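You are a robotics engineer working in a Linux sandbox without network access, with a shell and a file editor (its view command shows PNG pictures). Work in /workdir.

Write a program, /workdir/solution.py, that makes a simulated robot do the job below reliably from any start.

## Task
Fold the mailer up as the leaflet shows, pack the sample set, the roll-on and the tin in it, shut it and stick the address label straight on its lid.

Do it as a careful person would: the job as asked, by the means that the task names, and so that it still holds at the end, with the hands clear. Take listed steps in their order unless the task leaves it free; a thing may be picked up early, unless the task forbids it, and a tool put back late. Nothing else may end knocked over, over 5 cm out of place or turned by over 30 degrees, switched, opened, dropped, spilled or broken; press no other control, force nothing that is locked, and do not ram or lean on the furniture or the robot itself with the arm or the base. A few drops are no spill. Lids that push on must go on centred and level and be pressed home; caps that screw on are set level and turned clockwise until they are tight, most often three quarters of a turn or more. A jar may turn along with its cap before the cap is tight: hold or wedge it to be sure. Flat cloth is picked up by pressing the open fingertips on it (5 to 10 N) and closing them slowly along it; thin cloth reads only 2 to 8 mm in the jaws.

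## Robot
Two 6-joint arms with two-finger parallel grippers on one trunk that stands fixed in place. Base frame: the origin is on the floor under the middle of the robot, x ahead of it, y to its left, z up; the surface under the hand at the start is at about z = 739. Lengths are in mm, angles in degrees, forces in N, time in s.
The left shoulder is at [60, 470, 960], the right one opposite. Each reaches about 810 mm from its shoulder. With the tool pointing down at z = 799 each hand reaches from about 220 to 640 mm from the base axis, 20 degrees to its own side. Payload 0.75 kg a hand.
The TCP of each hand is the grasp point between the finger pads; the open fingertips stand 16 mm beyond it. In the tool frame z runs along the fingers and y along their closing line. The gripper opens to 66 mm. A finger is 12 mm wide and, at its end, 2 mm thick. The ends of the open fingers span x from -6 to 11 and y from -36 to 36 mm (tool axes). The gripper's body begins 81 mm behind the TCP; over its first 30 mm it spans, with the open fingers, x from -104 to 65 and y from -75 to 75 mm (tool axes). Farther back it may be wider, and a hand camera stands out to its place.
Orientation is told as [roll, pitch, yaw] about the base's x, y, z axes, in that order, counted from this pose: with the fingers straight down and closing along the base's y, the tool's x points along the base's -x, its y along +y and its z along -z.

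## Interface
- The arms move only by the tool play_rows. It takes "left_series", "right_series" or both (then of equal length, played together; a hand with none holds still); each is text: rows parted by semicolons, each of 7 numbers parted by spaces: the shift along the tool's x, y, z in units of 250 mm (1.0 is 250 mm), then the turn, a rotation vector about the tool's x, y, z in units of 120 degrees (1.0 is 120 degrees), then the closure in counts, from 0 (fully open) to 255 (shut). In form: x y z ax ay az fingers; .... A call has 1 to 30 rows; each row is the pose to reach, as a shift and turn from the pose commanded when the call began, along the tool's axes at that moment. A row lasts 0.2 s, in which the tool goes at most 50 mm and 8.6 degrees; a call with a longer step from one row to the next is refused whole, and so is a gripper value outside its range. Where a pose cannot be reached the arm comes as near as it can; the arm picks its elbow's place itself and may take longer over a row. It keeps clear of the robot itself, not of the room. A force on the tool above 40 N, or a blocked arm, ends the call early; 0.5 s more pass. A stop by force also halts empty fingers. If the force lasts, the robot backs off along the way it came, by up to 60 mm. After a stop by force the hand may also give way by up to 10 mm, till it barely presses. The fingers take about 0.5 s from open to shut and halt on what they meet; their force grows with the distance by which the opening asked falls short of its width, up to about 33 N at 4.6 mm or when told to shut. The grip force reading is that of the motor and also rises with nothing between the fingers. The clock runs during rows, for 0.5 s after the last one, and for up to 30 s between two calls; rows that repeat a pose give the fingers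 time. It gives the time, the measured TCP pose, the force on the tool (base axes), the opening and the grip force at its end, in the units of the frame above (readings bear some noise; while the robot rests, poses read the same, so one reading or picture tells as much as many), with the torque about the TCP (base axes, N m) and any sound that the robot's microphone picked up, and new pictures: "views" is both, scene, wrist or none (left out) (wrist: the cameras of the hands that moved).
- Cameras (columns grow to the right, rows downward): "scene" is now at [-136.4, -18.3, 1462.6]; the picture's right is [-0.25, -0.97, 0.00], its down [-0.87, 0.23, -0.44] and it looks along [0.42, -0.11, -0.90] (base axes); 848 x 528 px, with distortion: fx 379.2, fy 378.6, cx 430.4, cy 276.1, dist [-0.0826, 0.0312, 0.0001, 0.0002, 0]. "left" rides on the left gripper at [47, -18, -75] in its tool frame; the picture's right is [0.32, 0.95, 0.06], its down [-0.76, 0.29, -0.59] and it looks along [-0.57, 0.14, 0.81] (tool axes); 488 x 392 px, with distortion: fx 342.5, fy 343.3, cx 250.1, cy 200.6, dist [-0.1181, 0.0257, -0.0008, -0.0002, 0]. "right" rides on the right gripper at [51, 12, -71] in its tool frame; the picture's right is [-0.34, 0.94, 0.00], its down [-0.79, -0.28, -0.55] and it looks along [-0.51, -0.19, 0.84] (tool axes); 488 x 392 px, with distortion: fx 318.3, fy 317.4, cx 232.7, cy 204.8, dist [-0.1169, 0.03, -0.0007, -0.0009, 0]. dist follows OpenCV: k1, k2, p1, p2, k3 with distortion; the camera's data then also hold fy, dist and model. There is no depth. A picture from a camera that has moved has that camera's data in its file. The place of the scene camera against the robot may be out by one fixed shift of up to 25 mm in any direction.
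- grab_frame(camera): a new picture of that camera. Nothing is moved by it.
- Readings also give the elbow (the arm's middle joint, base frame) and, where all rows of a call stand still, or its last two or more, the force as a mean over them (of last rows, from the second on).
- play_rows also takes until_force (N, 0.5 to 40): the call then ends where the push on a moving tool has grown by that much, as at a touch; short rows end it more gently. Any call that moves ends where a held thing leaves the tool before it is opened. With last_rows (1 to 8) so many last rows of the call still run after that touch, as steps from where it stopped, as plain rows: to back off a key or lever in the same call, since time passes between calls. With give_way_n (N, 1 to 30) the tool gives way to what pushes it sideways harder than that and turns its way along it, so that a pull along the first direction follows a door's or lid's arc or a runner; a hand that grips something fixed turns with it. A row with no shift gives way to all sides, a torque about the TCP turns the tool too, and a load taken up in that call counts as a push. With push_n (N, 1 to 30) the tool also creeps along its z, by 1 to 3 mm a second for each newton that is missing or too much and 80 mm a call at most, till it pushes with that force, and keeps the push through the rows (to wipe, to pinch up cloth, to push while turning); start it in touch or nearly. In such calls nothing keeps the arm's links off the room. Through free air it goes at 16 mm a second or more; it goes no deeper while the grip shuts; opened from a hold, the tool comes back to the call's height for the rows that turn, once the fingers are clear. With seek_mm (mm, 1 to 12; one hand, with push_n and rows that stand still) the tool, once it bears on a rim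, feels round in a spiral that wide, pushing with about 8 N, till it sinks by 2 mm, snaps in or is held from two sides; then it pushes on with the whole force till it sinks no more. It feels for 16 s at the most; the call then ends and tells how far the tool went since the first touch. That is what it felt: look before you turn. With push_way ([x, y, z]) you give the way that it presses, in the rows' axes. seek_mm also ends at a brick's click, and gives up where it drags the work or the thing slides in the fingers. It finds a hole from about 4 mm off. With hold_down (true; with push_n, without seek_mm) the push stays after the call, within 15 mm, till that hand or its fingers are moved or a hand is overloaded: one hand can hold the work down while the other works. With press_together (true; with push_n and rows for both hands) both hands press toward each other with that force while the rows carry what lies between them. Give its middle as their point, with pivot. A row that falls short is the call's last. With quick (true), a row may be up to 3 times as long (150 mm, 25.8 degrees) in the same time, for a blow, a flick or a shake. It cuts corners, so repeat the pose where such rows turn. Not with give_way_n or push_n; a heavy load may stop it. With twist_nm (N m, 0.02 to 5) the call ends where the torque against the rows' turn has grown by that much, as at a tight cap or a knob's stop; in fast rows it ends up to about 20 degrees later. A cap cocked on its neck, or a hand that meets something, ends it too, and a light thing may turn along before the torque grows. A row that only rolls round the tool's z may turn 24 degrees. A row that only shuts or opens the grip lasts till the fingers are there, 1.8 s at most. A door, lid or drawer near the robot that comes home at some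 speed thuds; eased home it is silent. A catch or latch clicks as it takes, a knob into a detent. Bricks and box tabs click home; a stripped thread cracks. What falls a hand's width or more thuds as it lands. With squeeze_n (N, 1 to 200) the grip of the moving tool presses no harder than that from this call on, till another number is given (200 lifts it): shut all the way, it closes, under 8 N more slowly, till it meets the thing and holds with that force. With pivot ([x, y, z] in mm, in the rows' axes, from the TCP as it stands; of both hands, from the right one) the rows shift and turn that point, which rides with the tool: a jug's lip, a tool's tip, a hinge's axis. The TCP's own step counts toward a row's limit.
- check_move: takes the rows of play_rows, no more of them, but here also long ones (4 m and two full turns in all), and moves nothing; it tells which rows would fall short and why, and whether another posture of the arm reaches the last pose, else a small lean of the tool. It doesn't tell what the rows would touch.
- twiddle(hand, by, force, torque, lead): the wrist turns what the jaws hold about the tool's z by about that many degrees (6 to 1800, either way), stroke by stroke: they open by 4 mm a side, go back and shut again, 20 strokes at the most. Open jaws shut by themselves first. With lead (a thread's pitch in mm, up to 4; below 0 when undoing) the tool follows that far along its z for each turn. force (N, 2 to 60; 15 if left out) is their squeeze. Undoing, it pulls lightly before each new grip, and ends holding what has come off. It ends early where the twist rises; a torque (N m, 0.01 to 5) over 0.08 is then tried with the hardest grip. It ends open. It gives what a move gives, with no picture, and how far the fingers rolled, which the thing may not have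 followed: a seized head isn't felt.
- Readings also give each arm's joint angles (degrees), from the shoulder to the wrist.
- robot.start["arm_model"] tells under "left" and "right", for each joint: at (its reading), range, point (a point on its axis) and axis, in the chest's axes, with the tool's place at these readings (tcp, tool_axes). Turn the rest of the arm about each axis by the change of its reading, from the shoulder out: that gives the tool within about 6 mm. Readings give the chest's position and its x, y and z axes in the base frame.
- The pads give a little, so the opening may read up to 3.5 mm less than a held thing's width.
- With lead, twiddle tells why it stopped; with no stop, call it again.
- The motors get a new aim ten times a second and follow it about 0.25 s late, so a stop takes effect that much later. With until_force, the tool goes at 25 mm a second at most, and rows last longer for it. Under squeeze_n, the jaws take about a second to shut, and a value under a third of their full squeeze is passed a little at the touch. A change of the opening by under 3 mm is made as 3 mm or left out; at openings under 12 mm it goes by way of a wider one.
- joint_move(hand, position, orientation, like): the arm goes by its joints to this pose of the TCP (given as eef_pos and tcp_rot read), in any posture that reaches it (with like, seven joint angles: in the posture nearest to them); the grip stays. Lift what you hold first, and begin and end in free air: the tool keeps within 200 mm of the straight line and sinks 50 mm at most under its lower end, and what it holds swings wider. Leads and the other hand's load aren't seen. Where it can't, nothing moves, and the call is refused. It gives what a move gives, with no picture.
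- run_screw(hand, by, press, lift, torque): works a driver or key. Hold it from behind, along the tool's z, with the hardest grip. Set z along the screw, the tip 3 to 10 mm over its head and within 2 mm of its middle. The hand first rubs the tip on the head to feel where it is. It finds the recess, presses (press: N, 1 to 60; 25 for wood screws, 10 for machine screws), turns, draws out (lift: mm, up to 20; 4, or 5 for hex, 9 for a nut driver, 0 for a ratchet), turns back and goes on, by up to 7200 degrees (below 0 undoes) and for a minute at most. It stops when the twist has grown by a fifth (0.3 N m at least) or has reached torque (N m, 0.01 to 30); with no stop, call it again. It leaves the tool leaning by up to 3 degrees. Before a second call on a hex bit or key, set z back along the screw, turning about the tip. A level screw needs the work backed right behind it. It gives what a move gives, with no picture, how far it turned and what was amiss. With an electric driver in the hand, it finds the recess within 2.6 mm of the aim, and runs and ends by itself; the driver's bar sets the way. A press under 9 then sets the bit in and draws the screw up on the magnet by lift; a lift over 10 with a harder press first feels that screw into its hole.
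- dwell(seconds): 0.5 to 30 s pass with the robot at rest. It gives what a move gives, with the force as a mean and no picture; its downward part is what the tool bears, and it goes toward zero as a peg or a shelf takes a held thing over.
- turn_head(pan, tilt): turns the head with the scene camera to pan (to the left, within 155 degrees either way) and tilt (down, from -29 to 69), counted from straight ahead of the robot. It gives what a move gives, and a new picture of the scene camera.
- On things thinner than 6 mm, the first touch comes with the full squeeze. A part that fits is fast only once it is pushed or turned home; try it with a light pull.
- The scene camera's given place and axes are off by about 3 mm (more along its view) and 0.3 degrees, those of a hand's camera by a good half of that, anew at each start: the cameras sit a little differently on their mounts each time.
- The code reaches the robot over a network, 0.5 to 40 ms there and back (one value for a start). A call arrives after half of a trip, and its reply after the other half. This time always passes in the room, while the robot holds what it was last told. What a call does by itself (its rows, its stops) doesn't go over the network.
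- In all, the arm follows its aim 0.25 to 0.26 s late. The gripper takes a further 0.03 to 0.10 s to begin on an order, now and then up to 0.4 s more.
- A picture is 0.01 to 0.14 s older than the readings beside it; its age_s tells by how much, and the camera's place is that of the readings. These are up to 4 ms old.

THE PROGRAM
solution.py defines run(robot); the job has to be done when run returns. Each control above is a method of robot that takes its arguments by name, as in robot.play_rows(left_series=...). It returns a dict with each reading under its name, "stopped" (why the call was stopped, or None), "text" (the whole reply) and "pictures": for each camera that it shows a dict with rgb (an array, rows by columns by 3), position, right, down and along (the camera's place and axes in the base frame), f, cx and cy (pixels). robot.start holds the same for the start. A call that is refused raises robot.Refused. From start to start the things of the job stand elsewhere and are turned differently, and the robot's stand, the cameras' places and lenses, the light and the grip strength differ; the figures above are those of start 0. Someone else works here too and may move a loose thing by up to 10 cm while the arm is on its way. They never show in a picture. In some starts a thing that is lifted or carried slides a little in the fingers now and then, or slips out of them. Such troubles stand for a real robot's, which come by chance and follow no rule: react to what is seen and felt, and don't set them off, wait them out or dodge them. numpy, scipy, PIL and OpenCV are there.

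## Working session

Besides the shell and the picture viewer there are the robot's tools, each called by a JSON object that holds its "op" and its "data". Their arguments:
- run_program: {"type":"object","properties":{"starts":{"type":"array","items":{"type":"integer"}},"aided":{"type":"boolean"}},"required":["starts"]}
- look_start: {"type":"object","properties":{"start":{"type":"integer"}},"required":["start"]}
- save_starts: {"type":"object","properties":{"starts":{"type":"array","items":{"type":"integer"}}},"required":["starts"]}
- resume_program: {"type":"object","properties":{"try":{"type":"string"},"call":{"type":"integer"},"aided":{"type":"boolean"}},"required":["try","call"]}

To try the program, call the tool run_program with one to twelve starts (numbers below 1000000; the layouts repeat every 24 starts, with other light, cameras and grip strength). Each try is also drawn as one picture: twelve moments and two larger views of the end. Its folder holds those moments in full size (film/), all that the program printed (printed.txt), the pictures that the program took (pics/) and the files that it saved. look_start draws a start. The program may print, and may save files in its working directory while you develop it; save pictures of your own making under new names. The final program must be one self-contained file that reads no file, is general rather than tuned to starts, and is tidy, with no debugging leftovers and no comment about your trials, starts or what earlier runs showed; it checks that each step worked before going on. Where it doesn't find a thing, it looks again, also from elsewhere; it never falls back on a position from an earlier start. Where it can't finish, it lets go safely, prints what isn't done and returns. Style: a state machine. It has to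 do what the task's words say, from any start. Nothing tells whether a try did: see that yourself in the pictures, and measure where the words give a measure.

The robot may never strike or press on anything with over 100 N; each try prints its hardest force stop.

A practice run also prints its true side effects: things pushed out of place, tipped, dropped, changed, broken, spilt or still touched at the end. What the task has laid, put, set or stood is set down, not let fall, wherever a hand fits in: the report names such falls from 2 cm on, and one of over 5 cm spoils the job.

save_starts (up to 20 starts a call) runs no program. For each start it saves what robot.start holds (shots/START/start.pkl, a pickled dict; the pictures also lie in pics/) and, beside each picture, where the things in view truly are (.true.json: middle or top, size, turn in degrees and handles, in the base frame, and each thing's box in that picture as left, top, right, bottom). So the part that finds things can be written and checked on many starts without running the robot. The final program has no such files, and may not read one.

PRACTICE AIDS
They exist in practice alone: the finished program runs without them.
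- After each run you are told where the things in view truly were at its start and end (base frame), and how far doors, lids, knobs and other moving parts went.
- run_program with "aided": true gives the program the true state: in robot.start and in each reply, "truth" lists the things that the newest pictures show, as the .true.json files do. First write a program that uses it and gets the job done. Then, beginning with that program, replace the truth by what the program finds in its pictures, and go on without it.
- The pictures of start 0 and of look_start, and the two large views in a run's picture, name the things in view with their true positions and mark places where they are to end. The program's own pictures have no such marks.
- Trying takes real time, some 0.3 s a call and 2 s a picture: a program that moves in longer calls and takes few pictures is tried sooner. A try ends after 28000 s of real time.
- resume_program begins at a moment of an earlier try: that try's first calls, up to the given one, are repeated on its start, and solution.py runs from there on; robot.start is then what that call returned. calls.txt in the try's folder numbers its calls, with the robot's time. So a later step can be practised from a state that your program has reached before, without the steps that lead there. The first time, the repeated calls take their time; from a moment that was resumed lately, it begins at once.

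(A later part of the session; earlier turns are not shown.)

```bash
cd /workdir/dev; cat src/10_core.py src/15_pictures.py
```

```text
"""Folds up a flat mailer, packs three goods in it, shuts it and sticks the address label on its lid.

Lengths are in mm, angles in degrees and forces in N. Poses are 4 x 4 matrices in the table's frame, which is the base
frame raised to the table's top. The flat mailer (the blank) is the target against which cameras and arms are measured.
The state machine is the class Job at the end.
"""

import itertools
import math
import re
from collections import Counter
from contextlib import suppress
from dataclasses import dataclass, field, replace
from enum import Enum, IntEnum
from functools import cached_property, partial

import cv2
import numpy as np
from scipy.ndimage import map_coordinates
from scipy.optimize import least_squares
from scipy.spatial.transform import Rotation

SIDES = {"left": 1, "right": -1}
TOOL_DOWN = np.diag([-1.0, 1.0, -1.0])
OTHER = {"left": "right", "right": "left"}
FULL_OPENING = 66.0
FINGERTIP = 16.0
ROUGH_TABLE_HEIGHT = 739.0
DECK_CORNER = (190, 600, 840)


# ---------------------------------------------------------------- geometry

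def vec(*values):
    return np.array(values, float)


def unit(v):
    v = np.asarray(v, float)
    return v / np.linalg.norm(v)


def turn(axis, degrees):
    if isinstance(axis, str):
        axis = np.eye(3)["xyz".index(axis)]
    return cv2.Rodrigues(unit(axis) * math.radians(degrees))[0]


def pose(position=(0, 0, 0), axes=None):
    T = np.eye(4)
    T[:3, 3] = position
    if axes is not None:
        T[:3, :3] = axes
    return T


def inverse(T):
    return pose(-T[:3, :3].T @ T[:3, 3], T[:3, :3].T)


def apply(T, points):
    return np.asarray(points, float) @ T[:3, :3].T + T[:3, 3]


def rotvec(R):
    return Rotation.from_matrix(R).as_rotvec(degrees=True)


def from_rotvec(v):
    return cv2.Rodrigues(np.radians(v))[0]


def nudged(T, change):
    return T @ pose(change[:3], from_rotvec(change[3:6]))


def spot(x, y, yaw=0.0):
    """A place on the table."""
    return pose((x, y, 0), turn("z", yaw))


def blend(A, B, t):
    swing = rotvec(A[:3, :3].T @ B[:3, :3])
    return pose(A[:3, 3] * (1 - t) + B[:3, 3] * t, A[:3, :3] @ from_rotvec(swing * t))


def gap(A, B):
    """Distance (mm) and angle (degrees) between two poses."""
    return np.linalg.norm(A[:3, 3] - B[:3, 3]), np.linalg.norm(rotvec(A[:3, :3].T @ B[:3, :3]))


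def wrap(degrees, period=360.0):
    return (degrees + period / 2) % period - period / 2


def sin(degrees):
    return math.sin(math.radians(degrees))


def cos(degrees):
    return math.cos(math.radians(degrees))


def heading(direction):
    return math.degrees(math.atan2(direction[1], direction[0]))


def steps(first, last, step):
    return np.linspace(first, last, max(2, math.ceil(abs(last - first) / step) + 1))


def cheapest(options):
    return min(options, key=lambda option: option[0])


def read_pose(reply, side):
    axes = Rotation.from_euler("xyz", reply[side + "_tcp_rot"], degrees=True).as_matrix()
    return pose(reply[side + "_eef_pos"], axes @ TOOL_DOWN)


class Kinematics:
    """One arm's joints, from the model that the robot gives."""

    def __init__(self, start, side):
        model = start["arm_model"][side]
        chest = pose(start["chest position"], Rotation.from_matrix(np.array(start["chest axes"]).T).as_matrix())
        self.used = [i for i, (lo, hi) in enumerate(model["range"]) if hi > lo]
        self.at = np.array(model["at"])[self.used]
        self.range = np.array(model["range"])[self.used]
        self.points = apply(chest, np.array(model["point"])[self.used])
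        self.axes = np.array([unit(chest[:3, :3] @ model["axis"][i]) for i in self.used])
        self.tool = chest @ pose(model["tcp"], Rotation.from_matrix(np.array(model["tool_axes"]).T).as_matrix())

    def forward(self, q):
        """The tool's pose, and each joint's point and axis."""
        M = np.eye(4)
        points, axes = [], []
        for point, axis, angle in zip(self.points, self.axes, np.radians(q - self.at)):
            points.append(apply(M, point))
            axes.append(M[:3, :3] @ axis)
            R = cv2.Rodrigues(axis * angle)[0]
            M = M @ pose(point - R @ point, R)
        return M @ self.tool, np.array(points), np.array(axes)

    def solve(self, T, q):
        """Joint angles near q for a tool pose, and by how much they miss it."""
        q = np.array(q, float)
        for _ in range(60):
            now, points, axes = self.forward(q)
            miss = np.r_[T[:3, 3] - now[:3, 3], 200 * cv2.Rodrigues(T[:3, :3] @ now[:3, :3].T)[0].ravel()]
            if np.linalg.norm(miss) < 0.05:
                break
            J = np.vstack([np.cross(axes, now[:3, 3] - points).T, 200 * axes.T])
            step = np.degrees(np.linalg.solve(J.T @ J + 30 * np.eye(len(q)), J.T @ miss))
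            q = np.clip(q + step * min(1, 20 / np.abs(step).max()), *self.range.T)
        return q, np.linalg.norm(miss)
# ---------------------------------------------------------------- pictures

WHITE = 261


def colour_layers(rgb):
    """Red, green and blue without the camera's colour cast, and how near (0 to 1) each is to being overexposed."""
    rgb = cv2.GaussianBlur(np.float32(rgb), (0, 0), 0.7) + 8
    clipped, redness = rgb > WHITE - 3, np.log(rgb[..., 0] / rgb[..., 1])
    dull = (np.abs(redness) < 0.25) & ~clipped.any(2)
    grey = rgb[dull & (np.abs(redness - np.percentile(redness[dull], 20)) < 0.13)]
    cast = np.median(grey / grey[:, 1:2], 0)
    rgb, ceiling = rgb / cast, WHITE / cast[:2].max()
    rgb = np.minimum(np.where(clipped, np.maximum(rgb, rgb[..., 1:2]), rgb), ceiling)
    return rgb, np.maximum(1 + (rgb - ceiling) / 25, 0)


class Picture:
    """One camera picture with its lens, its place and the maps in which edges are looked for."""

    def __init__(self, data):
        self.K = np.array([[data["f"], 0, data["cx"]], [0, data.get("fy", data["f"]), data["cy"]], [0, 0, 1.0]])
        self.dist = np.array(data.get("dist", np.zeros(5)), float)
        axes = np.column_stack([data["right"], data["down"], data["along"]])
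        self.T = pose(data["position"], Rotation.from_matrix(axes).as_matrix())
        rgb, glare = colour_layers(data["rgb"])
        red, green, blue = cv2.split(rgb + 50 * glare)
        grey = rgb.mean(2)
        self.white = glare.min(2) > 0.7
        self.light = (red + green + blue) / 3
        self.level = cv2.GaussianBlur(grey, (0, 0), 3) + 10
        self.pink = red - green + np.interp(glare[..., 0].mean(), (0.1, 0.25), (0, 30)) * glare[..., 0]
        self.green = np.maximum(green - (red + blue) / 2, 0)
        self.pale = self.green + self.light / 2
        self.paper = cv2.morphologyEx(np.minimum.reduce([red, green, blue]), cv2.MORPH_CLOSE, np.ones((7, 7)))
        self.card = red - green > np.maximum(0.13 * grey, 13)
        self.votes = np.where(self.card, 1.0, self.white - 1.0)
        dim = (grey < 0.52 * np.percentile(grey, 80)) & ~self.card
        self.dark = cv2.morphologyEx(np.uint8(dim), cv2.MORPH_OPEN, np.ones((4, 4)))
        spread = cv2.morphologyEx(rgb, cv2.MORPH_GRADIENT, np.ones((3, 3))).max(2)
        self.busy = spread > 0.14 * self.level
        self.blocked = cv2.dilate(self.dark, np.ones((5, 5)))

    @property
    def eye(self):
        return self.T[:3, 3]

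    def project(self, points):
        p = apply(inverse(self.T), points)
        z = np.maximum(p[..., 2], 1.0)
        x, y = p[..., 0] / z, p[..., 1] / z
        k1, k2, p1, p2, _ = self.dist
        r2 = np.minimum(x * x + y * y, 3.0)
        g = 1 + k1 * r2 + k2 * r2 * r2
        xd = x * g + 2 * p1 * x * y + p2 * (r2 + 2 * x * x)
        yd = y * g + p1 * (r2 + 2 * y * y) + 2 * p2 * x * y
        return np.stack([self.K[0, 0] * xd + self.K[0, 2], self.K[1, 1] * yd + self.K[1, 2]], -1)

    def rays(self, px):
        """The sight lines through these pixels, in the camera's axes."""
        return np.insert(cv2.undistortPoints(np.float64(px)[:, None], self.K, self.dist)[:, 0], 2, 1, 1)

    def holds(self, px, margin=1):
        h, w = self.light.shape
        return (px[..., 0] >= margin) & (px[..., 0] <= w - 1 - margin) & (px[..., 1] >= margin) & (px[..., 1] <= h - 1 - margin)

    def at(self, layer, px):
        return map_coordinates(layer, [px[..., 1], px[..., 0]], np.float32, order=1, mode="nearest")

    def response(self, cue, px, outward):
        """How well the picture shows an edge of this kind at these pixels; a clear one gives 1 or more."""
        def step(layer):
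            return self.at(layer, px - outward) - self.at(layer, px + outward)

        def groove(layer):
            near_bank, near, far, far_bank = (self.at(layer, px + shift * outward) for shift in (-2.5, -0.4, 0.4, 2.5))
            return np.minimum(near_bank, far_bank) - (near + far) / 2

        measures = {
            Cue.CARD: lambda: step(self.pink) / 0.10,
            Cue.CUT: lambda: groove(self.pink) / 0.06,
            Cue.SHADE: lambda: np.abs(step(self.light)) / 0.14,
            Cue.CREASE: lambda: groove(self.light) / 0.04,
            Cue.GREEN: lambda: step(self.green) / 0.10,
            Cue.PALE: lambda: step(self.pale) / 0.10,
            Cue.BRIGHT: lambda: step(self.light) / 0.14,
            Cue.PAPER: lambda: step(self.paper) / 0.14,
            Cue.DARK: lambda: -step(self.light) / 0.30,
        }
        return measures[cue]() / self.at(self.level, px) * self.holds(px, 3)


class Cue(IntEnum):
    """How an edge shows: card against the room, cut card against card, a change of shade, a groove, a coloured rim."""

    HIDDEN, CARD, CUT, SHADE, CREASE, GREEN, PALE, BRIGHT, PAPER, DARK = range(10)


class Sighting:
    """The points of a shape's edges that one picture should show."""

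    def __init__(self, shape, picture):
        self.picture = picture
        points, along, outward = shape.edges()
        offsets, cues = shape.seen_in(picture)
        px = picture.project(points + offsets)
        self.shown = (cues != Cue.HIDDEN) & picture.holds(px, 3)
        self.offsets, self.cues, self.px = offsets[self.shown], cues[self.shown], px[self.shown]
        points = (points + offsets)[self.shown]
        normals = (picture.project(points + along[self.shown]) - self.px)[:, ::-1] * (1, -1)
        sense = np.sum((picture.project(points + outward[self.shown]) - self.px) * normals, 1, keepdims=True)
        length = np.linalg.norm(normals, axis=1, keepdims=True) + 1e-9
        self.normals = np.where(sense < 0, -normals, normals) / length
        self.widths = np.where(np.isin(self.cues, (Cue.CREASE, Cue.CUT))[:, None], np.maximum(1, 1.4 * np.abs(sense) / length), 1)

    def search(self, reach):
        """How far across each edge (pixels) the picture shows it, and how clearly."""
        shifts = np.arange(-reach, reach + 0.1, 0.25)
        responses = np.zeros((len(self.px), len(shifts)))
        for cue in set(self.cues):
            these = self.cues == cue
            normals = self.normals[these, None]
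            responses[these] = self.picture.response(cue, self.px[these, None] + normals * shifts[:, None], normals * self.widths[these, None])
        best = responses.argmax(1)
        return shifts[best], np.clip(responses.max(1), 0, 1) * np.where((best == 0) | (best == len(shifts) - 1), 0.3, 1)

    def shifts(self, shape):
        """How far across each edge (pixels) a changed shape has it."""
        return np.sum((self.picture.project(shape.edges()[0][self.shown] + self.offsets) - self.px) * self.normals, 1)


@dataclass
class Fit:
    shape: object
    values: np.ndarray
    information: np.ndarray
    support: float


def fit_edges(build, spread, pictures, reaches=(6, 4, 3, 2, 2)):
    """Finds the values, each about 0 within its spread, for which the shape that they build matches the pictures."""
    spread = np.asarray(spread, float)
    values = np.zeros(len(spread))
    for reach in reaches:
        sightings = [Sighting(build(values), picture) for picture in pictures]
        found, clear = np.hstack([sighting.search(reach) for sighting in sightings])
        varied = [build(values + 0.1 * step) for step in np.eye(len(spread))]
        slopes = np.column_stack([np.concatenate([sighting.shifts(shape) for sighting in sightings]) / 0.1 for shape in varied])
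        change = np.zeros(len(spread))
        for _ in range(6):
            weights = 0.5 * clear ** 2 / (1 + ((found - slopes @ change) / (reach / 4)) ** 2)
            information = slopes.T @ (slopes * weights[:, None])
            change = np.linalg.solve(information + np.diag(spread ** -2), slopes.T @ (weights * found) - values / spread ** 2)
        values = values + change
    return Fit(build(values), values, information, float(np.sum(clear * (np.abs(found - slopes @ change) < 1.2)) / (len(found) + 1)))


def agreement(shape, pictures, slack):
    """Grows with each point of the shape's edges that the pictures show within the slack (mm), and falls with each other one."""
    def reach(picture):
        return max(1.25, round(slack * picture.K[0, 0] / np.linalg.norm(picture.eye - shape.place[:3, 3]) * 4) / 4)

    return sum(np.sum(Sighting(shape, picture).search(reach(picture))[1] - 0.4) for picture in pictures)
```

```bash
cd /workdir/dev; cat src/20_mailer.py src/40_finding.py
```

```text
# ---------------------------------------------------------------- the mailer's shape
# The mailer's own frame has its origin on the table under the middle of the floor,
# x toward the lid, y to the left and z up. Outlines are those of the flat blank.

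CARD = 3.0
THUMB_NOTCH = 13.0


@dataclass
class Panel:
    parent: str
    hinge: np.ndarray
    outward: np.ndarray
    outline: np.ndarray

    @property
    def length(self):
        return np.ptp(self.outline @ self.outward[:2])

    @property
    def width(self):
        return np.ptp(self.outline @ self.outward[1::-1])

    def point(self, along, radius):
        """The point of the blank at this place along the crease and this far from it."""
        return np.where(self.outward[:2] == 0, along, (self.hinge + radius * self.outward)[:2])

    def swing(self, degrees):
        R = turn(np.cross(self.outward, (0, 0, 1)), degrees)
        return pose(self.hinge - R @ self.hinge, R)


def make_panels():
    def panel(parent, hinge, outward, outline, mirror=(1, 1)):
        outline = np.array(outline, float) * mirror
        if cv2.contourArea(outline.astype(np.float32), True) < 0:
            outline = outline[::-1]
        return Panel(parent, vec(*vec(*hinge) * mirror, CARD / 2), vec(*vec(*outward) * mirror, 0), outline)

    def across(half):
        return half + [(x, -y) for x, y in half[::-1]]

    def along(half):
        return half + [(-x, y) for x, y in half[::-1]]

    panels = {
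        "floor": panel("", (0, 0), (1, 0), across([(-58.8, 98.3), (58.8, 98.3)])),
        "front wall": panel("floor", (-58.8, 0), (-1, 0), across([(-58.8, 95), (-129.8, 95)])),
        "back wall": panel("floor", (58.8, 0), (1, 0), across([(58.8, 95), (129.8, 95)])),
        "lid": panel("back wall", (129.8, 0), (1, 0), across([(129.8, 87), (244.3, 87)])),
        "tuck flap": panel("lid", (244.3, 0), (1, 0), across([(244.3, 82.4), (290, 82.4), (302.5, 75), (308.8, 61)])),
    }
    ear = [(61.5, 95), (61.5, 150), (112, 150), (127, 123), (127.5, 95)]
    wing = [(242, 87), (216, 149), (181, 149), (166, 139.5), (153, 128.3), (142.7, 116.3), (134.5, 101), (131, 87)]
    for side, s in SIDES.items():
        for name, parent, start, half in (("outer wall", "floor", 98.3, [(60.3, 98.3), (60.3, 169.2)]),
                                          ("wall top", side + " outer wall", 169.2, [(56.5, 169.2), (56.5, 176)]),
                                          ("inner wall", side + " wall top", 176, [(56, 176), (54, 246)])):
            panels[f"{side} {name}"] = panel(parent, (0, start), (0, 1), along(half), (1, s))
        panels[side + " front ear"] = panel("front wall", (61.5, 95), (0, 1), ear, (-1, s))
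        panels[side + " back ear"] = panel("back wall", (61.5, 95), (0, 1), ear, (1, s))
        panels[side + " lid wing"] = panel("lid", (198, 87), (0, 1), wing, (1, s))
    return panels


PANELS = make_panels()


def outline_marks(outline, spacing):
    """Points along a counter-clockwise outline, with the directions along it and out of it."""
    marks = []
    for a, b in zip(outline, np.roll(outline, -1, 0)):
        count = max(1, round(np.linalg.norm(b - a) / spacing))
        x, y = unit(b - a)
        marks += [((*(a + (b - a) * (i + 0.5) / count), 0), (x, y, 0), (y, -x, 0)) for i in range(count)]
    return np.array(marks).transpose(1, 0, 2)


def make_marks():
    """The marks on all panels' edges: where they are, whose they are, and which crease (if any) they lie on."""
    marks, owners, creases = [], [], []
    for i, (name, panel) in enumerate(PANELS.items()):
        own = outline_marks(panel.outline, 6)
        own = own[:, (own[0, :, 0] > -129) | (np.abs(own[0, :, 1]) > THUMB_NOTCH)]
        own[0, :, 2] = CARD / 2
        crease = np.full(own.shape[1], -1)
        for k, (other, joined) in enumerate(PANELS.items()):
            if joined.parent and name in (other, joined.parent):
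                crease[np.abs((own[0] - joined.hinge) @ joined.outward) < 0.1] = k
        marks.append(own)
        owners.append(np.full(len(crease), i))
        creases.append(crease)
    return np.concatenate(marks, 1), np.concatenate(owners), np.concatenate(creases)


MARKS, MARK_OWNERS, MARK_CREASES = make_marks()


@dataclass
class Mailer:
    """Where the mailer lies and how far each of its creases is folded."""

    place: np.ndarray
    folds: dict = field(default_factory=lambda: dict.fromkeys(PANELS, 0.0))

    def folded(self, changes):
        return Mailer(self.place, {**self.folds, **changes})

    def moved(self, place):
        return Mailer(place, self.folds)

    def frame(self, name):
        """Takes points of the flat blank to where this panel now has them."""
        panel = PANELS[name]
        return self.frame(panel.parent) @ panel.swing(self.folds[name]) if panel.parent else self.place

    @cached_property
    def frames(self):
        return np.array([self.frame(name) for name in PANELS])

    def edges(self):
        frames = self.frames[MARK_OWNERS]
        points, along, outward = np.einsum("nij,knj->kni", frames[:, :3, :3], MARKS)
        return points + frames[:, :3, 3], along, outward

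    def corners(self):
        return [apply(frame, np.insert(panel.outline, 2, CARD / 2, 1)) for frame, panel in zip(self.frames, PANELS.values())]

    def tucked_in(self):
        """Whether the tuck flap's edge is on the inner side of the front wall."""
        edge = apply(self.frame("tuck flap"), (*PANELS["tuck flap"].point(0, PANELS["tuck flap"].length), 0))
        return apply(inverse(self.frame("front wall")), edge)[2] > -2 * CARD

    def first_hit(self, eye, points):
        """How far beyond each point (mm) the sight line through it first meets card."""
        nearest = np.full(len(points), np.inf)
        for frame, panel in zip(self.frames, PANELS.values()):
            start, rays = apply(inverse(frame), eye), (points - eye) @ frame[:3, :3]
            share = (CARD / 2 - start[2]) / np.where(rays[:, 2] == 0, 1e-9, rays[:, 2])
            normals = (np.roll(panel.outline, -1, 0) - panel.outline)[:, ::-1] * (1, -1)
            inside = np.all((start + share[:, None] * rays)[:, :2] @ normals.T <= np.sum(panel.outline * normals, 1), 1)
            nearest = np.where(inside & (share > 0), np.minimum(nearest, share), nearest)
        return (nearest - 1) * np.linalg.norm(points - eye, axis=1)

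    def seen_in(self, picture):
        """For each mark, the offset to the face of the card that is seen, and how its edge shows."""
        points, along, outward = self.edges()
        normals = self.frames[MARK_OWNERS, :3, 2]
        sight = picture.eye - points
        pixel = np.linalg.norm(sight, axis=1) / picture.K[0, 0]
        across = np.cross(sight, along)
        across *= (np.sign(np.sum(across * outward, 1)) / np.linalg.norm(across, axis=1))[:, None]
        cut, facing = MARK_CREASES < 0, np.sum(sight * outward, 1) > 0.4 * np.linalg.norm(sight, axis=1)
        flat = np.array(list(self.folds.values()))[MARK_CREASES] < 25
        cues = np.where(cut, np.where(facing, Cue.CUT, Cue.SHADE), np.where(flat, Cue.CREASE, Cue.SHADE))
        cues[np.isinf(self.first_hit(picture.eye, points + across * (2 + 1.5 * pixel[:, None])))] = Cue.CARD
        cues[self.first_hit(picture.eye, points - 1.5 * outward) < -4] = Cue.HIDDEN
        cues[picture.at(picture.blocked, picture.project(points)) > 0.5] = Cue.HIDDEN
        face = np.sign(np.sum(normals * np.where((~cut & (cues == Cue.CARD))[:, None], across, sight), 1))
        return normals * (CARD / 2 * face * (cues != Cue.CUT))[:, None], cues
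# ---------------------------------------------------------------- finding things in pictures

class Grid:
    """Points over a part of the table. Rows follow x and columns y."""

    def __init__(self, low, high, step):
        self.low, self.step = vec(*low), step
        self.xy = np.stack(np.meshgrid(*(np.arange(a, b, step) for a, b in zip(low, high)), indexing="ij"), -1)

    def points(self, z=0.0):
        return np.insert(self.xy.astype(float), 2, z, -1)

    def cover(self, polygons):
        mask = np.zeros(self.xy.shape[:2], np.uint8)
        for corners in polygons:
            cells = ((np.asarray(corners)[:, :2] - self.low) / self.step)[:, ::-1]
            cv2.fillConvexPoly(mask, cv2.convexHull(np.clip(cells, -9999, 9999).round().astype(np.int32)), 1)
        return mask


def rectangle(length, width):
    return np.array([(1, 1), (-1, 1), (-1, -1), (1, -1)]) * (length / 2, width / 2)


@dataclass
class Solid:
    """A flat-topped thing: a box, a round tin, or the label on its feeder."""

    size: np.ndarray
    height: float
    rim: Cue
    foot: Cue = Cue.HIDDEN
    round: bool = False
    place: np.ndarray = field(default_factory=lambda: np.eye(4))

    @property
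    def outline(self):
        if self.round:
            return self.size[0] / 2 * np.array([(cos(angle), sin(angle)) for angle in range(0, 360, 10)])
        return rectangle(*self.size)

    def corners(self, z=0.0):
        return apply(self.place, np.insert(self.outline, 2, z, 1))

    def edges(self):
        """Marks along the top's outline, then along the foot's."""
        first = self.corners()
        second = np.roll(first, -1, 0)
        count = 36 // len(first)
        foot = np.concatenate([first + (second - first) * (i + 1) / (count + 1) for i in range(count)])
        along = np.tile((second - first) / np.linalg.norm(second - first, axis=1, keepdims=True), (2 * count, 1))
        return np.concatenate([foot + (0, 0, self.height), foot]), along, np.cross(along, (0, 0, 1))

    def seen_in(self, picture):
        points, _, outward = self.edges()
        near = np.sum((picture.eye - points) * outward, 1) > 0.1 * np.linalg.norm(picture.eye - points, axis=1)
        top = np.arange(len(points)) < len(points) / 2
        return np.zeros_like(points), np.where(top, np.where(near & bool(self.foot), Cue.BRIGHT, self.rim), np.where(near, self.foot, Cue.HIDDEN))

    def moved(self, place):
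        return replace(self, place=place)

    def turned(self, degrees):
        return self.moved(self.place @ spot(0, 0, degrees))

    def varied(self, change):
        return replace(self, place=self.place @ spot(*change[:3]), size=self.size + change[3:5], height=self.height + change[5])


GOODS = {
    "sample set": Solid(vec(85, 52), 16, Cue.SHADE, Cue.DARK),
    "roll-on": Solid(vec(91, 30), 16, Cue.PALE, Cue.GREEN),
    "tin": Solid(vec(49, 49), 16, Cue.BRIGHT, round=True),
}
LABEL = Solid(vec(80, 56), 75.5, Cue.PAPER)
LABEL_GRIP = 29


def solid_candidates(solid, picture, middles, count):
    """The places on a grid at which the picture shows most of the solid's outline."""
    margin = math.ceil(np.linalg.norm(solid.size) / 2 / middles.step)
    grid = Grid(middles.low - margin * middles.step, middles.xy[-1, -1] + (margin + 0.5) * middles.step, middles.step)
    toward_eye = picture.eye[:2] - grid.xy
    levels = [(grid.points(z), cue) for z, cue in ((solid.height, solid.rim), (0, solid.foot)) if cue]
    levels = [(picture.project(points), [picture.project(points + step) for step in grid.step * np.eye(3)[:2]], cue) for points, cue in levels]
    shown = []
    for angle in range(0, 360, 15):
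        responses = [picture.response(cue, px, (by_x - px) * cos(angle) + (by_y - px) * sin(angle)) for px, (by_x, by_y), cue in levels]
        response = np.where(toward_eye @ (cos(angle), sin(angle)) > 0, responses[-1], responses[0])
        shown.append(np.clip(response, -0.5, 1))
    rows, columns = middles.xy.shape[:2]
    yaws = [0] if solid.round else range(-90, 90, 5)
    scores = np.zeros((len(yaws), rows, columns), np.float32)
    for score, yaw in zip(scores, yaws):
        points, _, outward = solid.moved(spot(0, 0, yaw)).edges()
        for (i, j), direction in zip((points[points[:, 2] == 0, :2] / grid.step).round().astype(int) + margin, outward):
            score += shown[round(heading(direction) / 15) % len(shown)][i:i + rows, j:j + columns]
    best, candidates = scores.max(0), []
    for _ in range(count):
        cell = np.unravel_index(best.argmax(), best.shape)
        candidates.append(solid.moved(spot(*middles.xy[cell], yaws[scores[(slice(None), *cell)].argmax()])))
        best[np.linalg.norm(middles.xy - middles.xy[cell], axis=-1) < min(15, rows * middles.step / 8)] = 0
    return candidates


def fit_solid(solid, picture):
    """Fits a solid to the picture. Its support is the less for clutter round it, and for colours of other things on it."""
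    pixel = np.linalg.norm(solid.place[:3, 3] - picture.eye) / picture.K[0, 0]
    reaches = [max(2, round(millimetres / pixel)) for millimetres in (5, 4, 2.5, 2)]
    fit = fit_edges(solid.varied, [5, 5, 5, *(0.03 * solid.size), 0.5], [picture], reaches)
    points, _, outward = fit.shape.edges()
    outermost = (np.sum((picture.eye - points) * outward, 1) > 0) == (np.arange(len(points)) >= len(points) / 2)
    around = picture.project(points + outward * (4 + 2 * pixel))[outermost]
    within = picture.project(points - outward * (1 + pixel))[outermost]
    foreign = picture.card | (picture.green > 0.12 * picture.level) & (solid.foot != Cue.GREEN)
    clutter, stain = np.mean(picture.at(picture.busy, around)), np.mean(picture.at(foreign, within) - picture.at(foreign, around))
    rim = points[:len(points) // 2]
    card = np.mean([picture.at(picture.card, picture.project(rim + share * (rim.mean(0) - rim))) for share in (0.25, 0.6)])
    likelihood = (1 - 0.5 * clutter) * np.interp(stain, (0.15, 0.5), (1, 0.7)) * np.interp(card, (0.4, 0.6), (1, 0.6))
    return replace(fit, support=fit.support * likelihood)


def best_fit(fits):
    return max(fits, key=lambda fit: fit.support)


def find_solid(solid, picture, grid):
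    """The best fit of a solid within a part of the table."""
    return best_fit(fit_solid(candidate, picture) for candidate in solid_candidates(solid, picture, grid, 6))


def fit_held_label(label, pinch, picture):
    """Fits the label's shift, turn, droop and height against the place where it is pinched."""
    def build(change):
        droop = pose((0, 0, change[4]), turn("y", 6 + change[3]))
        return replace(label, height=0, place=pinch @ spot(*change[:3]) @ droop @ spot(LABEL_GRIP, 0))

    def fitted(guess):
        fit = fit_edges(lambda change: build(guess + change), [5, 5, 6, 3, 1.5], [picture], (14, 10, 6, 4, 3))
        return replace(fit, values=guess + fit.values)

    guesses = [vec(0, shift, yaw, 0, 0) for shift in (0, -8, 8) for yaw in (0, -12, 12, -24, 24)]
    return best_fit(map(fitted, guesses))


def match_outline(mailer, picture, yaws, reach):
    """Shifts and turns the mailer over the table till it best covers the card in the picture."""
    span, step = 440, 4
    middle = apply(mailer.place, (110, 0, 0))[:2]
    points = Grid(middle - span - reach, middle + span + reach - 1, step).points()
    px = picture.project(points)
    near = (picture.eye[2] / np.linalg.norm(points - picture.eye, axis=-1)) ** 2 * ((points - picture.eye) @ picture.T[:3, 2] > 20)
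    votes = np.float32(picture.at(picture.votes, px) * (1 - picture.at(picture.dark, px)) * picture.holds(px) * near)
    matches = []
    for yaw in yaws:
        turned = mailer.moved(mailer.place @ spot(0, 0, yaw))
        shadows = [picture.eye + (corners - picture.eye) * picture.eye[2] / np.maximum(picture.eye[2] - corners[:, 2:], 1)
                   for corners in turned.corners()]
        cover = np.float32(Grid(middle - span, middle + span - 1, step).cover(shadows))
        _, score, _, cell = cv2.minMaxLoc(cv2.matchTemplate(votes, cover, cv2.TM_CCORR))
        matches.append((score, turned.moved(spot(*(vec(*cell)[::-1] * step - reach)) @ turned.place)))
    return max(matches, key=lambda match: match[0])[1]


def find_line(picture, middle, direction, length, offsets):
    """The clearest straight edge on the table near this direction, as a frame whose x runs along it, and its clarity."""
    lines = []
    for yaw in np.arange(direction - 10, direction + 10, 0.25):
        frame = spot(*middle, yaw)
        points = apply(frame, Grid((-length / 2, offsets[0]), (length / 2, offsets[1]), 2).points())
        px = picture.project(points)
        response = picture.response(Cue.BRIGHT, px, picture.project(points + 3 * frame[:3, 1]) - px)
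        response = np.clip(response, -0.3, 0.3) * (picture.at(picture.blocked | picture.card, px) == 0)
        clarity = np.mean([np.abs(part.mean(0)) for part in np.array_split(response, 8)], 0)
        lines.append((frame @ spot(0, offsets[0] + 2 * clarity.argmax()), clarity.max()))
    return max(lines, key=lambda line: line[1])


def fit_mailer(mailer, pictures, loose=(), reaches=(6, 4, 3, 2, 2)):
    """Fits the mailer's place, its front and back wall and the loose folds to the pictures."""
    names = list({"front wall": 0, "back wall": 0, "lid": 0, **dict.fromkeys(loose)})

    def build(change):
        return mailer.moved(mailer.place @ spot(*change[:3])).folded({name: mailer.folds[name] + more for name, more in zip(names, change[3:])})

    return fit_edges(build, [8, 8, 4] + [6 if name in loose else 1.5 for name in names], pictures, reaches)


def sweep_fold(mailer, pictures, name):
    """The mailer with this fold at the angle that the pictures bear out best."""
    def score(angle, slack):
        return likeness(mailer.folded({name: angle}), pictures, slack) - min(4, 0.15 * abs(angle - mailer.folds[name]))

    def refined(angle):
        return angle + fit_edges(lambda change: mailer.folded({name: angle + change[0]}), [4], pictures, (4, 2)).values[0]

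    angles = np.arange(-20 if "ear" in name else 0, 121, 4)
    scores = np.pad([score(angle, 2.2) for angle in angles], 1, constant_values=-np.inf)
    peaks = np.flatnonzero((scores[1:-1] >= scores[:-2]) & (scores[1:-1] >= scores[2:]))
    candidates = [mailer.folds[name], *angles[peaks[np.argsort(-scores[peaks + 1])[:3]]]]
    return mailer.folded({name: max(map(refined, candidates), key=lambda angle: score(angle, 1.5))})


def aim_camera(picture, blank):
    """Turns a hand's camera about the wrist till the card that its picture shows lies roughly on the blank."""
    grid, wrist = Grid((-200, -700), (900, 700), 3), pose((0, 0, -100))
    cover = grid.cover(blank.corners())
    px = 10 * np.argwhere(picture.blocked[::10, ::10] == 0)[:, ::-1]
    px = px[picture.rays(px) @ picture.T[2, :3] < -0.35]
    rays, votes = picture.rays(px), picture.at(picture.votes, px)

    def overlap(T):
        points = T[:2, 3] - rays @ T[:2, :3].T * (T[2, 3] / (rays @ T[2, :3]))[:, None]
        return votes @ map_coordinates(cover, ((points - grid.low) / grid.step).T, order=0)

    turns = itertools.product(steps(-10, 10, 1.25), steps(-10, 10, 1.25), steps(-9, 9, 3))
    picture.T = max((picture.T @ wrist @ pose(axes=from_rotvec(swing)) @ inverse(wrist) for swing in turns), key=overlap)


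def fit_camera(picture, blank, spread, reaches):
    """Puts the picture's camera where the blank shows it to be. A seventh value of the spread lets the blank turn."""
    given = picture.T
    fit = fit_edges(lambda change: blank.moved(given @ inverse(nudged(given, change)) @ blank.place @ spot(0, 0, sum(change[6:]))),
                    spread, [picture], reaches)
    picture.T = nudged(given, fit.values)
    return fit


def calibrate(arm, sights):
    """Sets the arm's joint offsets, footing and camera mount from where its camera was seen to be. Gives the misfit."""
    offsets, footing, camera, middle = arm.offsets, arm.footing, arm.camera, spot(350, 0)
    spread = np.r_[[2.0] * 6, 15, 15, 15, 0.15, 0.15, 0.3, 1.5, 1.5, 2, 0.2, 0.2, 0.2]
    floor = np.diag([0.3, 0.3, 0.3, 0.1, 0.1, 0.1]) ** 2
    weights = [np.linalg.cholesky(np.linalg.inv(2 * np.linalg.inv(information + 1e-4 * np.eye(6)) + floor)).T for _, _, information in sights]

    def misfits(change):
        arm.offsets = offsets + change[:6]
        arm.footing = nudged(middle, change[6:]) @ inverse(middle) @ footing
        arm.camera = nudged(camera, change[12:])
        errors = [inverse(seen) @ arm.pose_at(q) @ arm.camera for q, seen, _ in sights]
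        return np.concatenate([W @ np.r_[error[:3, 3], rotvec(error[:3, :3])] for W, error in zip(weights, errors)] + [change / spread])

    remaining = misfits(least_squares(misfits, np.zeros(len(spread)), loss="soft_l1", f_scale=2, x_scale=spread).x)
    arm.aim = Way(arm.pose, arm.aim.opening)
    return np.median(np.abs(remaining))


def track_mailer(mailer, pictures, loose):
    """The fit of the mailer to the pictures, the last of which is the scene camera's. The loose folds may be at any angle."""
    def settled(guess):
        fit = fit_mailer(guess, pictures)
        guess = fit.shape
        for name in loose:
            guess = sweep_fold(guess, pictures, name)
        return fit_mailer(guess, pictures, loose, (3, 2, 2)) if loose else fit

    fit = settled(mailer)
    elsewhere = match_outline(fit.shape, pictures[-1], range(-45, 46, 3), 160)
    if np.any(np.greater(gap(elsewhere.place, fit.shape.place), (6, 4))):
        fit = max(fit, settled(fit_mailer(mailer.moved(elsewhere.place), pictures[-1:]).shape), key=lambda fit: likeness(fit.shape, pictures, 1.5))
    return fit


def coverage(mailer, picture):
    """Grows with the card in the picture that the mailer covers, and falls with all else that it covers."""
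    step = max(2, round(6 * picture.K[0, 0] / np.linalg.norm(picture.eye - mailer.place[:3, 3])))
    px = step * np.argwhere(picture.blocked[::step, ::step] == 0)[:, ::-1]
    outline = picture.project(mailer.edges()[0])
    px = px[np.all((px > outline.min(0)) & (px < outline.max(0)), 1)]
    covered = np.isfinite(mailer.first_hit(picture.eye, apply(picture.T, picture.rays(px)))) if len(px) else []
    return np.sum(picture.at(picture.votes, px[covered]))


def likeness(mailer, pictures, slack):
    return agreement(mailer, pictures, slack) + 0.2 * sum(coverage(mailer, picture) for picture in pictures)
```

```bash
cd /workdir/dev; cat src/50_eyes.py src/80_job.py
```

```text
# ---------------------------------------------------------------- keeping track of things

GOODS_AREA = Grid((160, -200), (700, 440), 2.5)
LABEL_AREA = Grid((270, -620), (670, -170), 2.5)
FAIR_SUPPORT, GOOD_SUPPORT = 0.52, 0.62
HEAD_POSES = ((0, 55), (-12, 60), (12, 50))
# The left hand's spin, lean, heading of lean and place, from where it looks over the table.
LOOKOUTS = ((0, 0, 0, 330, 440), (0, 30, 45, 300, 240), (150, 30, 135, 480, 300), (180, 30, 135, 480, 240),
            (-150, 15, 180, 480, 300), (-120, 15, 180, 300, 240))
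# The left hand's spin, lean and heading of lean, the point of the blank that its camera looks at, and the distance.
CALIBRATION_VIEWS = (
    (0, 28, 90, 60, 130, 300), (0, 0, 0, 120, 110, 230), (0, 52, 90, 90, 90, 270), (-45, 45, 70, 150, 100, 240),
    (-90, 50, 90, 60, 110, 240), (-90, 20, 60, 120, 110, 200), (-90, 0, 0, 60, 150, 200), (90, 25, 90, 60, 60, 260),
    (180, 25, 90, 20, 160, 220), (180, 50, 90, 40, 100, 260), (180, 25, 180, 120, 110, 240))


def aloft(side, axes, x=340, y=300):
    return Way(pose((x, SIDES[side] * y, 240), axes), FULL_OPENING)


class Eyes:
    """What the cameras have shown of the mailer, the goods, the label and the table."""

    def __init__(self, rig):
        self.rig = rig
        self.scene = pose((0, 0, -ROUGH_TABLE_HEIGHT))
        self.mailer = Mailer(spot(320, 0))
        self.goods, self.packed = {}, {}
        self.label = self.table_edge = self.leaflet = None

    def picture(self, camera):
        arm = self.rig.arms.get(camera)
        if arm:
            self.rig.wait(0.5)
        picture = Picture(self.rig.call("grab_frame", camera=camera)["pictures"][camera])
        picture.T = arm.pose @ arm.camera if arm else self.scene @ picture.T
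        return picture

    def clear_view(self, side):
        self.rig.swing(side, [aloft(side, attitude(), 330, 440)])

    def find_blank(self):
        """Finds the flat mailer, and by it where the scene camera is over the table."""
        for pan, tilt in HEAD_POSES:
            self.rig.call("turn_head", pan=pan, tilt=tilt)
            picture = self.picture("scene")
            given = picture.T
            blank = match_outline(Mailer(spot(320, 0)), picture, range(-60, 61, 4), 320)
            fit = fit_camera(picture, blank, [20, 20, 20, 0.25, 0.25, 0.25, 4], (8, 6, 4, 3, 2, 2))
            if fit.support > 0.5:
                self.scene = picture.T @ inverse(given) @ self.scene
                self.mailer = blank.moved(blank.place @ spot(0, 0, fit.values[6]))
                return
        raise Trouble("the flat mailer is not seen")

    def sight_blank(self, side):
        """Looks at the blank from many postures of an arm. Gives the joint angles and camera poses."""
        arm, s, sights = self.rig.arms[side], SIDES[side], []
        for spin, lean, toward, u, v, distance in CALIBRATION_VIEWS:
            axes = attitude(s * spin, lean, s * toward)
            position = apply(self.mailer.place, (u, s * v, 0)) - axes @ (distance * vec(-sin(21), 0, cos(21)) + arm.camera[:3, 3])
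            least_height = LABEL.height + 45 - (hand_points(FULL_OPENING) @ axes[2]).min()
            way = Way(pose(np.maximum(position, (290, -999, least_height)), axes), FULL_OPENING)
            try:
                if arm.room(arm.q, [arm.aim, way]) < 5:
                    self.rig.move(side, aloft(side, arm.aim.pose[:3, :3]))
                    self.rig.swing(side, [aloft(side, axes), way])
                self.rig.move(side, way)
            except Trouble:
                continue
            picture = self.picture(side)
            aim_camera(picture, self.mailer)
            for reaches in ((20, 14, 10, 6), (5, 4, 3)):
                fit = fit_camera(picture, self.mailer, [20, 20, 20, 4, 4, 4], reaches)
            if fit.support > 0.45:
                sights.append((arm.q, picture.T, fit.information))
        self.rig.move(side, aloft(side, arm.aim.pose[:3, :3]))
        self.clear_view(side)
        return sights

    def calibrate_arms(self):
        """Measures both arms against the blank, then lays the table's frame as near to the base frame as they allow."""
        arms = self.rig.arms.values()
        for arm in arms:
            sights = self.sight_blank(arm.side)
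            check(len(sights) >= 6 and calibrate(arm, sights) < 0.8, f"the {arm.side} camera's views of the blank do not agree")
        shift = spot(*-np.mean([apply(arm.footing, (350, 0, ROUGH_TABLE_HEIGHT))[:2] - (350, 0) for arm in arms], 0))
        self.scene, self.mailer = shift @ self.scene, self.mailer.moved(shift @ self.mailer.place)
        for arm in arms:
            arm.footing, arm.aim = shift @ arm.footing, arm.aim.carried(shift)
        measured = self.mailer.place
        check(gap(self.observe().place, measured)[0] < 3, "the blank has moved while the arms were measured against it")

    def search_near(self, solid, picture, reach):
        """Finds a solid near where it is thought to be, and keeps it the same way round."""
        middle, yaw = solid.place[:2, 3], heading(solid.place[:3, 0])
        fit = best_fit([fit_solid(solid, picture), find_solid(solid, picture, Grid(middle - reach, middle + reach + 1, 2))])
        if fit.support < FAIR_SUPPORT:
            return None
        place = fit.shape.place
        return fit.shape.moved(spot(*place[:2, 3], yaw + (not solid.round) * wrap(heading(place[:3, 0]) - yaw, 180)))

    def seek(self, name, solid, grid, side, *taken):
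        """Finds a solid in the pictures taken or with the scene camera. Till it is plain to see, a free hand goes round and looks."""
        def pictures():
            yield from taken
            yield self.picture("scene")
            for spin, lean, toward, x, y in LOOKOUTS:
                self.rig.swing(side, [aloft(side, attitude(SIDES[side] * spin, lean, SIDES[side] * toward), x, y)])
                yield from map(self.picture, ("scene", side))

        fits = []
        for picture in pictures():
            fits.append(find_solid(solid, picture, grid))
            if fits[-1].support > GOOD_SUPPORT:
                break
        best = best_fit(fits)
        check(best.support > (FAIR_SUPPORT + GOOD_SUPPORT) / 2, f"the {name} is not seen")
        return best.shape

    def find_label(self):
        self.clear_view("right")
        self.label = self.seek("label", LABEL, LABEL_AREA, "right")

    def survey_table(self):
        self.goods = {name: self.seek(name, solid, GOODS_AREA, "left") for name, solid in GOODS.items()}
        self.find_label()
        picture = self.picture("scene")
        x, y, _ = np.concatenate([*self.mailer.corners(), *(solid.corners() for solid in self.goods.values())]).max(0)
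        edge, clarity = find_line(picture, (450, 0), 0, 400, (y - 20, 500))
        self.table_edge = edge if clarity > 0.19 else spot(450, y + 10)
        foot, clarity = find_line(picture, (0, -40), -90, 300, (x - 20, 740))
        self.leaflet = foot if clarity > 0.19 else spot(x + 15, 0, -90)

    def review_goods(self):
        """Looks whether any of the goods on the table lies elsewhere by now."""
        picture = self.picture("scene")
        for name, solid in self.goods.items():
            if not self.search_near(solid, picture, 12):
                fit = find_solid(solid, picture, GOODS_AREA)
                self.goods[name] = fit.shape if fit.support > GOOD_SUPPORT else solid

    def note_packed(self):
        """What has slipped from the fingers into the mailer counts as packed."""
        for name, solid in list(self.goods.items()):
            place = inverse(self.mailer.place) @ solid.place
            if np.all(np.abs(place[:2, 3]) < (56, 86)):
                self.packed[name] = self.goods.pop(name).moved(place)

    def look_inside(self):
        """Measures with the left hand's camera where the packed goods lie on the mailer's floor."""
        place = self.observe("left").place
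        picture = self.picture("left")
        picture.T = pose((0, 0, -CARD)) @ picture.T
        for name, solid in self.packed.items():
            found = self.search_near(solid.moved(place @ solid.place), picture, 22)
            self.packed[name] = found.moved(inverse(place) @ found.place) if found else solid

    def expect(self, folds):
        self.mailer = self.mailer.folded(folds)

    def observe(self, side=None, *loose):
        """Looks at the mailer with the scene camera and one hand's. The loose folds may be at any angle."""
        pictures = [self.picture(camera) for camera in (side, "scene") if camera]
        fit = track_mailer(self.mailer, pictures, loose)
        check(fit.support > 0.25, "the mailer is not recognised")
        self.mailer = fit.shape
        return self.mailer

    def obstacles(self):
        """Boxes (frame, low and high corner) round the robot's deck, the leaflet, the mailer's panels and the goods."""
        boxes = {"deck": (self.rig.arms["left"].footing, (0, -600, 0), DECK_CORNER),
                 "leaflet": (self.leaflet @ pose(axes=turn("x", -20)), (-600, 0, -50), (600, 200, 400))}
        for frame, (name, panel) in zip(self.mailer.frames, PANELS.items()):
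            boxes[name] = (frame, (*panel.outline.min(0), 0), (*panel.outline.max(0), CARD))
        for name, solid in self.goods.items():
            boxes[name] = (solid.place, (*5 - solid.size / 2, 0), (*solid.size / 2 - 5, solid.height))
        return boxes
# ---------------------------------------------------------------- the job

State = Enum("State", "MEASURE SURVEY LAY_OUT START_BACK_WALL MOVE_UP START_FRONT_WALL FOLD_FRONT_WALL "
                      "FOLD_RIGHT_EARS ROLL_RIGHT_SIDE FOLD_LEFT_EARS ROLL_LEFT_SIDE PACK CLEAR_WALLS FOLD_LID_FLAPS SHUT "
                      "PEEL_LABEL STICK_LABEL SMOOTH_LABEL DONE GIVE_UP")
PARTS = {"folding the mailer": State.ROLL_LEFT_SIDE, "packing the goods": State.PACK, "shutting the lid": State.SHUT,
         "sticking the label on": State.SMOOTH_LABEL}
TRIES = 6
MOST_VISITS = 20
LEFT_SIDE_PLACE = spot(385, -10)
PACKING_PLACE = spot(379, -7)


class Job:
    """The state machine. Each state's method does what is still missing of its step, checks it and names the next state."""

    def __init__(self, rig, eyes):
        self.rig, self.eyes = rig, eyes
        self.folding, self.carrying, self.labelling = (work(rig, eyes) for work in (Folding, Carrying, Labelling))
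        self.state = State.MEASURE
        self.visits, self.failures, self.tab_clicks = Counter(), Counter(), Counter()

    def run(self):
        while self.state not in (State.DONE, State.GIVE_UP):
            reached = self.state
            self.step()
        if self.state == State.GIVE_UP:
            self.let_go(SIDES)
            print("Not done:", ", ".join(part for part, last in PARTS.items() if reached.value <= last.value))

    def step(self):
        state = self.state
        self.visits[state] += 1
        try:
            self.state = getattr(self, state.name.lower())()
        except Trouble as trouble:
            print(f"{state.name}: {trouble}")
            self.failures[state] += 1
            self.let_go(side for side, arm in self.rig.arms.items() if not arm.hold)
        if self.failures[state] >= TRIES or self.visits[self.state] >= MOST_VISITS:
            self.state = State.GIVE_UP

    def let_go(self, sides):
        for side in sides:
            try:
                self.folding.release(side)
            except Trouble as trouble:
                print(f"letting go: {trouble}")

    def fold(self, name):
        return self.eyes.mailer.folds[name]

    def check_fold(self, name, least, most=180):
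        check(least <= self.fold(name) <= most, f"the {name} stands at {self.fold(name):.0f} degrees")

    def check_shut(self):
        self.check_fold("lid", 87)
        check(self.eyes.mailer.tucked_in(), "the tuck flap is outside the front wall")

    def lies_at(self, place, distance=14, angle=5):
        return np.all(np.less(gap(self.eyes.mailer.place, place), (distance, angle)))

    def places(self):
        """Where the mailer is to lie while it is flat, while its walls are raised, and while its right side is rolled."""
        feeder = replace(LABEL, size=vec(142, 120), place=self.eyes.label.place @ spot(31, 0)).edges()[0]
        edge = self.eyes.table_edge[1, 3]
        flat = spot(min(305, -apply(inverse(self.eyes.leaflet), (322, -65, 0))[1]), min(-65, max(edge - 340, feeder[:, 1].max() + 160)))
        beside_feeder = (feeder[:, 1] + np.interp(feeder[:, 0], (385, 420), (375, 295))).max()
        return flat, spot(395, min(40, edge - 175)), spot(398, max(40, beside_feeder))

    def slide(self, place):
        for _ in range(3):
            if not self.lies_at(place):
                self.folding.slide_blank(place)
        check(self.lies_at(place), "the blank has not followed the fingers")

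    def measure(self):
        for side in SIDES:
            self.eyes.clear_view(side)
        self.eyes.find_blank()
        self.eyes.calibrate_arms()
        return State.SURVEY

    def survey(self):
        self.eyes.survey_table()
        return State.LAY_OUT

    def lay_out(self):
        """Parks the goods, one at a time, and slides the blank square in front of the robot."""
        self.eyes.observe()
        self.eyes.review_goods()
        flat, *later = self.places()
        blank = [panel.outline for panel in PANELS.values()]
        low_parts = [rectangle(225, 330) - (17, 0), rectangle(120, 500)]
        wanted = swept(blank + [rectangle(70, 400) + (95, 0)], flat, flat) + swept(low_parts, flat, *later, LEFT_SIDE_PLACE)
        square = self.lies_at(flat)
        moves = self.carrying.plan_parking(wanted if square else swept(blank, self.eyes.mailer.place, flat), wanted)
        if moves:
            self.carrying.park(*moves[0])
        elif square:
            return State.START_BACK_WALL
        else:
            self.slide(flat)
        return State.LAY_OUT

    def start_back_wall(self):
        if self.fold("left back ear") < 9:
            self.folding.hold_down("right", (48, -20, CARD), attitude(-90), 26)
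            self.folding.crank_back_ear()
            self.check_fold("left back ear", 9)
        self.folding.hold_down("right", (-10, -20, CARD), attitude(-90), 20)
        self.folding.lift_back_wall()
        self.check_fold("back wall", 30)
        return State.MOVE_UP

    def move_up(self):
        self.slide(self.places()[1])
        return State.START_FRONT_WALL

    def start_front_wall(self):
        self.folding.lift_front_wall()
        self.check_fold("front wall", 14)
        return State.FOLD_FRONT_WALL

    def fold_front_wall(self):
        self.folding.hold_down("left", (-5, 162, CARD), attitude(90, 18, 90), 20, FULL_OPENING)
        self.folding.fold_front_wall(152)
        self.check_fold("front wall", 78, 102)
        return State.FOLD_RIGHT_EARS

    def hold_back_wall(self):
        """Sees to it that the left hand holds the back wall upright, with room for the right hand beside the mailer."""
        if self.rig.arms["left"].hold == Hold.BACK_WALL and self.fold("back wall") < 80:
            self.folding.release("left")
        if self.rig.arms["left"].hold != Hold.BACK_WALL:
            self.folding.hold_down("right", (-22, -55, CARD), attitude(-90), 20)
            self.folding.hold_back_wall()
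            self.folding.release("right")
        self.eyes.find_label()
        self.eyes.observe()
        if not self.lies_at(self.places()[2], 8, 3):
            self.folding.slide_held("left", self.places()[2])
        self.check_fold("back wall", 80)

    def hold_front_wall(self):
        if self.rig.arms["right"].hold != Hold.FRONT_WALL:
            self.folding.hold_front_wall()

    def fold_ears(self, side):
        for end, motion in (("back", self.folding.roll_back_ear), ("front", self.folding.twist_front_ear)):
            if self.fold(f"{side} {end} ear") < 68:
                motion(side, 155)
                self.check_fold(f"{side} {end} ear", 68)

    def roll_side(self, side):
        outer = side + " outer wall"
        if self.failures[self.state]:
            self.eyes.observe(None, outer, side + " wall top", outer)
        if self.fold(outer) < 25:
            self.folding.raise_side(side, 6 + 2 * min(2, self.failures[self.state]))
            self.check_fold(outer, 25)
        if self.fold(outer) < 82 or not self.tab_clicks[side]:
            clicks = self.rig.clicks
            try:
                self.folding.roll_side(side, LEFT_SIDE_PLACE)
                if self.rig.clicks == clicks:
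                    self.folding.latch_side(side)
                self.folding.seat_side(side)
            finally:
                self.tab_clicks[side] += self.rig.clicks - clicks
        check(self.tab_clicks[side], f"the {side} tabs have not clicked in")
        self.check_fold(outer, 82)

    def fold_right_ears(self):
        self.hold_back_wall()
        self.fold_ears("right")
        if self.fold("front wall") < 82.5:
            self.folding.twist_front_ear("right", 135)
        return State.ROLL_RIGHT_SIDE

    def roll_right_side(self):
        self.hold_back_wall()
        self.roll_side("right")
        return State.FOLD_LEFT_EARS

    def fold_left_ears(self):
        self.hold_front_wall()
        self.fold_ears("left")
        return State.ROLL_LEFT_SIDE

    def roll_left_side(self):
        self.hold_front_wall()
        self.roll_side("left")
        return State.PACK

    def put_in_place(self, distance, angle):
        """Slides the open mailer back within reach of both hands if it has strayed too far."""
        self.eyes.observe()
        if not self.lies_at(PACKING_PLACE, distance, angle):
            self.folding.release("left")
            self.hold_front_wall()
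            self.folding.slide_held("right", PACKING_PLACE)

    def pack(self):
        """Packs one of the goods. If it can, the light roll-on goes last, so that the fingers do not nudge it later."""
        def effort(name):
            solid = self.eyes.goods[name]
            graspable = self.carrying.choose_grasp(name, solid, PACKING_RAKES, lambda *_: [])
            return not graspable, name == "roll-on", np.linalg.norm(solid.place[:2, 3] - self.rig.arms["left"].shoulder)

        self.put_in_place(18, 7)
        if self.rig.arms["right"].hold:
            self.folding.release("right")
            self.eyes.observe()
        self.eyes.review_goods()
        self.eyes.note_packed()
        if self.eyes.goods:
            self.carrying.pack(min(self.eyes.goods, key=effort))
        return State.PACK if self.eyes.goods else State.CLEAR_WALLS

    def clear_walls(self):
        name = max(self.eyes.packed, key=lambda name: overstep(self.eyes.packed[name]))
        if overstep(self.eyes.packed[name]) < 0 or self.visits[self.state] > len(GOODS):
            return State.FOLD_LID_FLAPS
        self.carrying.draw_inward(name)
        return State.CLEAR_WALLS

    def fold_lid_flaps(self):
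        self.put_in_place(14, 5)
        for side in SIDES:
            wing = side + " lid wing"
            if self.fold(wing) < 86:
                self.folding.hold_wall_top(OTHER[side])
                if self.fold(wing) < 55:
                    self.folding.twist_wing(side, 134)
                    self.check_fold(wing, 55)
                self.folding.roll_wing(side, 157 + 3 * min(2, self.failures[self.state]))
                self.check_fold(wing, 86)
        self.folding.hold_wall_top("left")
        self.folding.twist_tuck(100)
        self.check_fold("tuck flap", 40)
        return State.SHUT

    def shut(self):
        self.eyes.observe(None, "lid", "tuck flap", "lid")
        if self.fold("lid") < 66 or not self.eyes.mailer.tucked_in():
            self.folding.hold_wall_top("left")
            self.folding.tuck_in()
            self.folding.release("left")
        self.folding.press_lid()
        self.check_shut()
        return State.PEEL_LABEL

    def peel_label(self):
        if self.rig.arms["right"].hold != Hold.LABEL:
            self.eyes.find_label()
            self.labelling.pinch()
        self.labelling.peel()
        return State.STICK_LABEL

    def stick_label(self):
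        if self.rig.arms["right"].hold != Hold.LABEL:
            return State.SMOOTH_LABEL if self.labelling.laid else State.PEEL_LABEL
        self.labelling.stick()
        return State.SMOOTH_LABEL

    def smooth_label(self):
        place = self.labelling.smooth()
        self.check_shut()
        check(abs(heading(place[:3, 0])) < 6, "the label is not straight")
        return State.DONE


def run(robot):
    rig = Rig(robot)
    Job(rig, Eyes(rig)).run()
```

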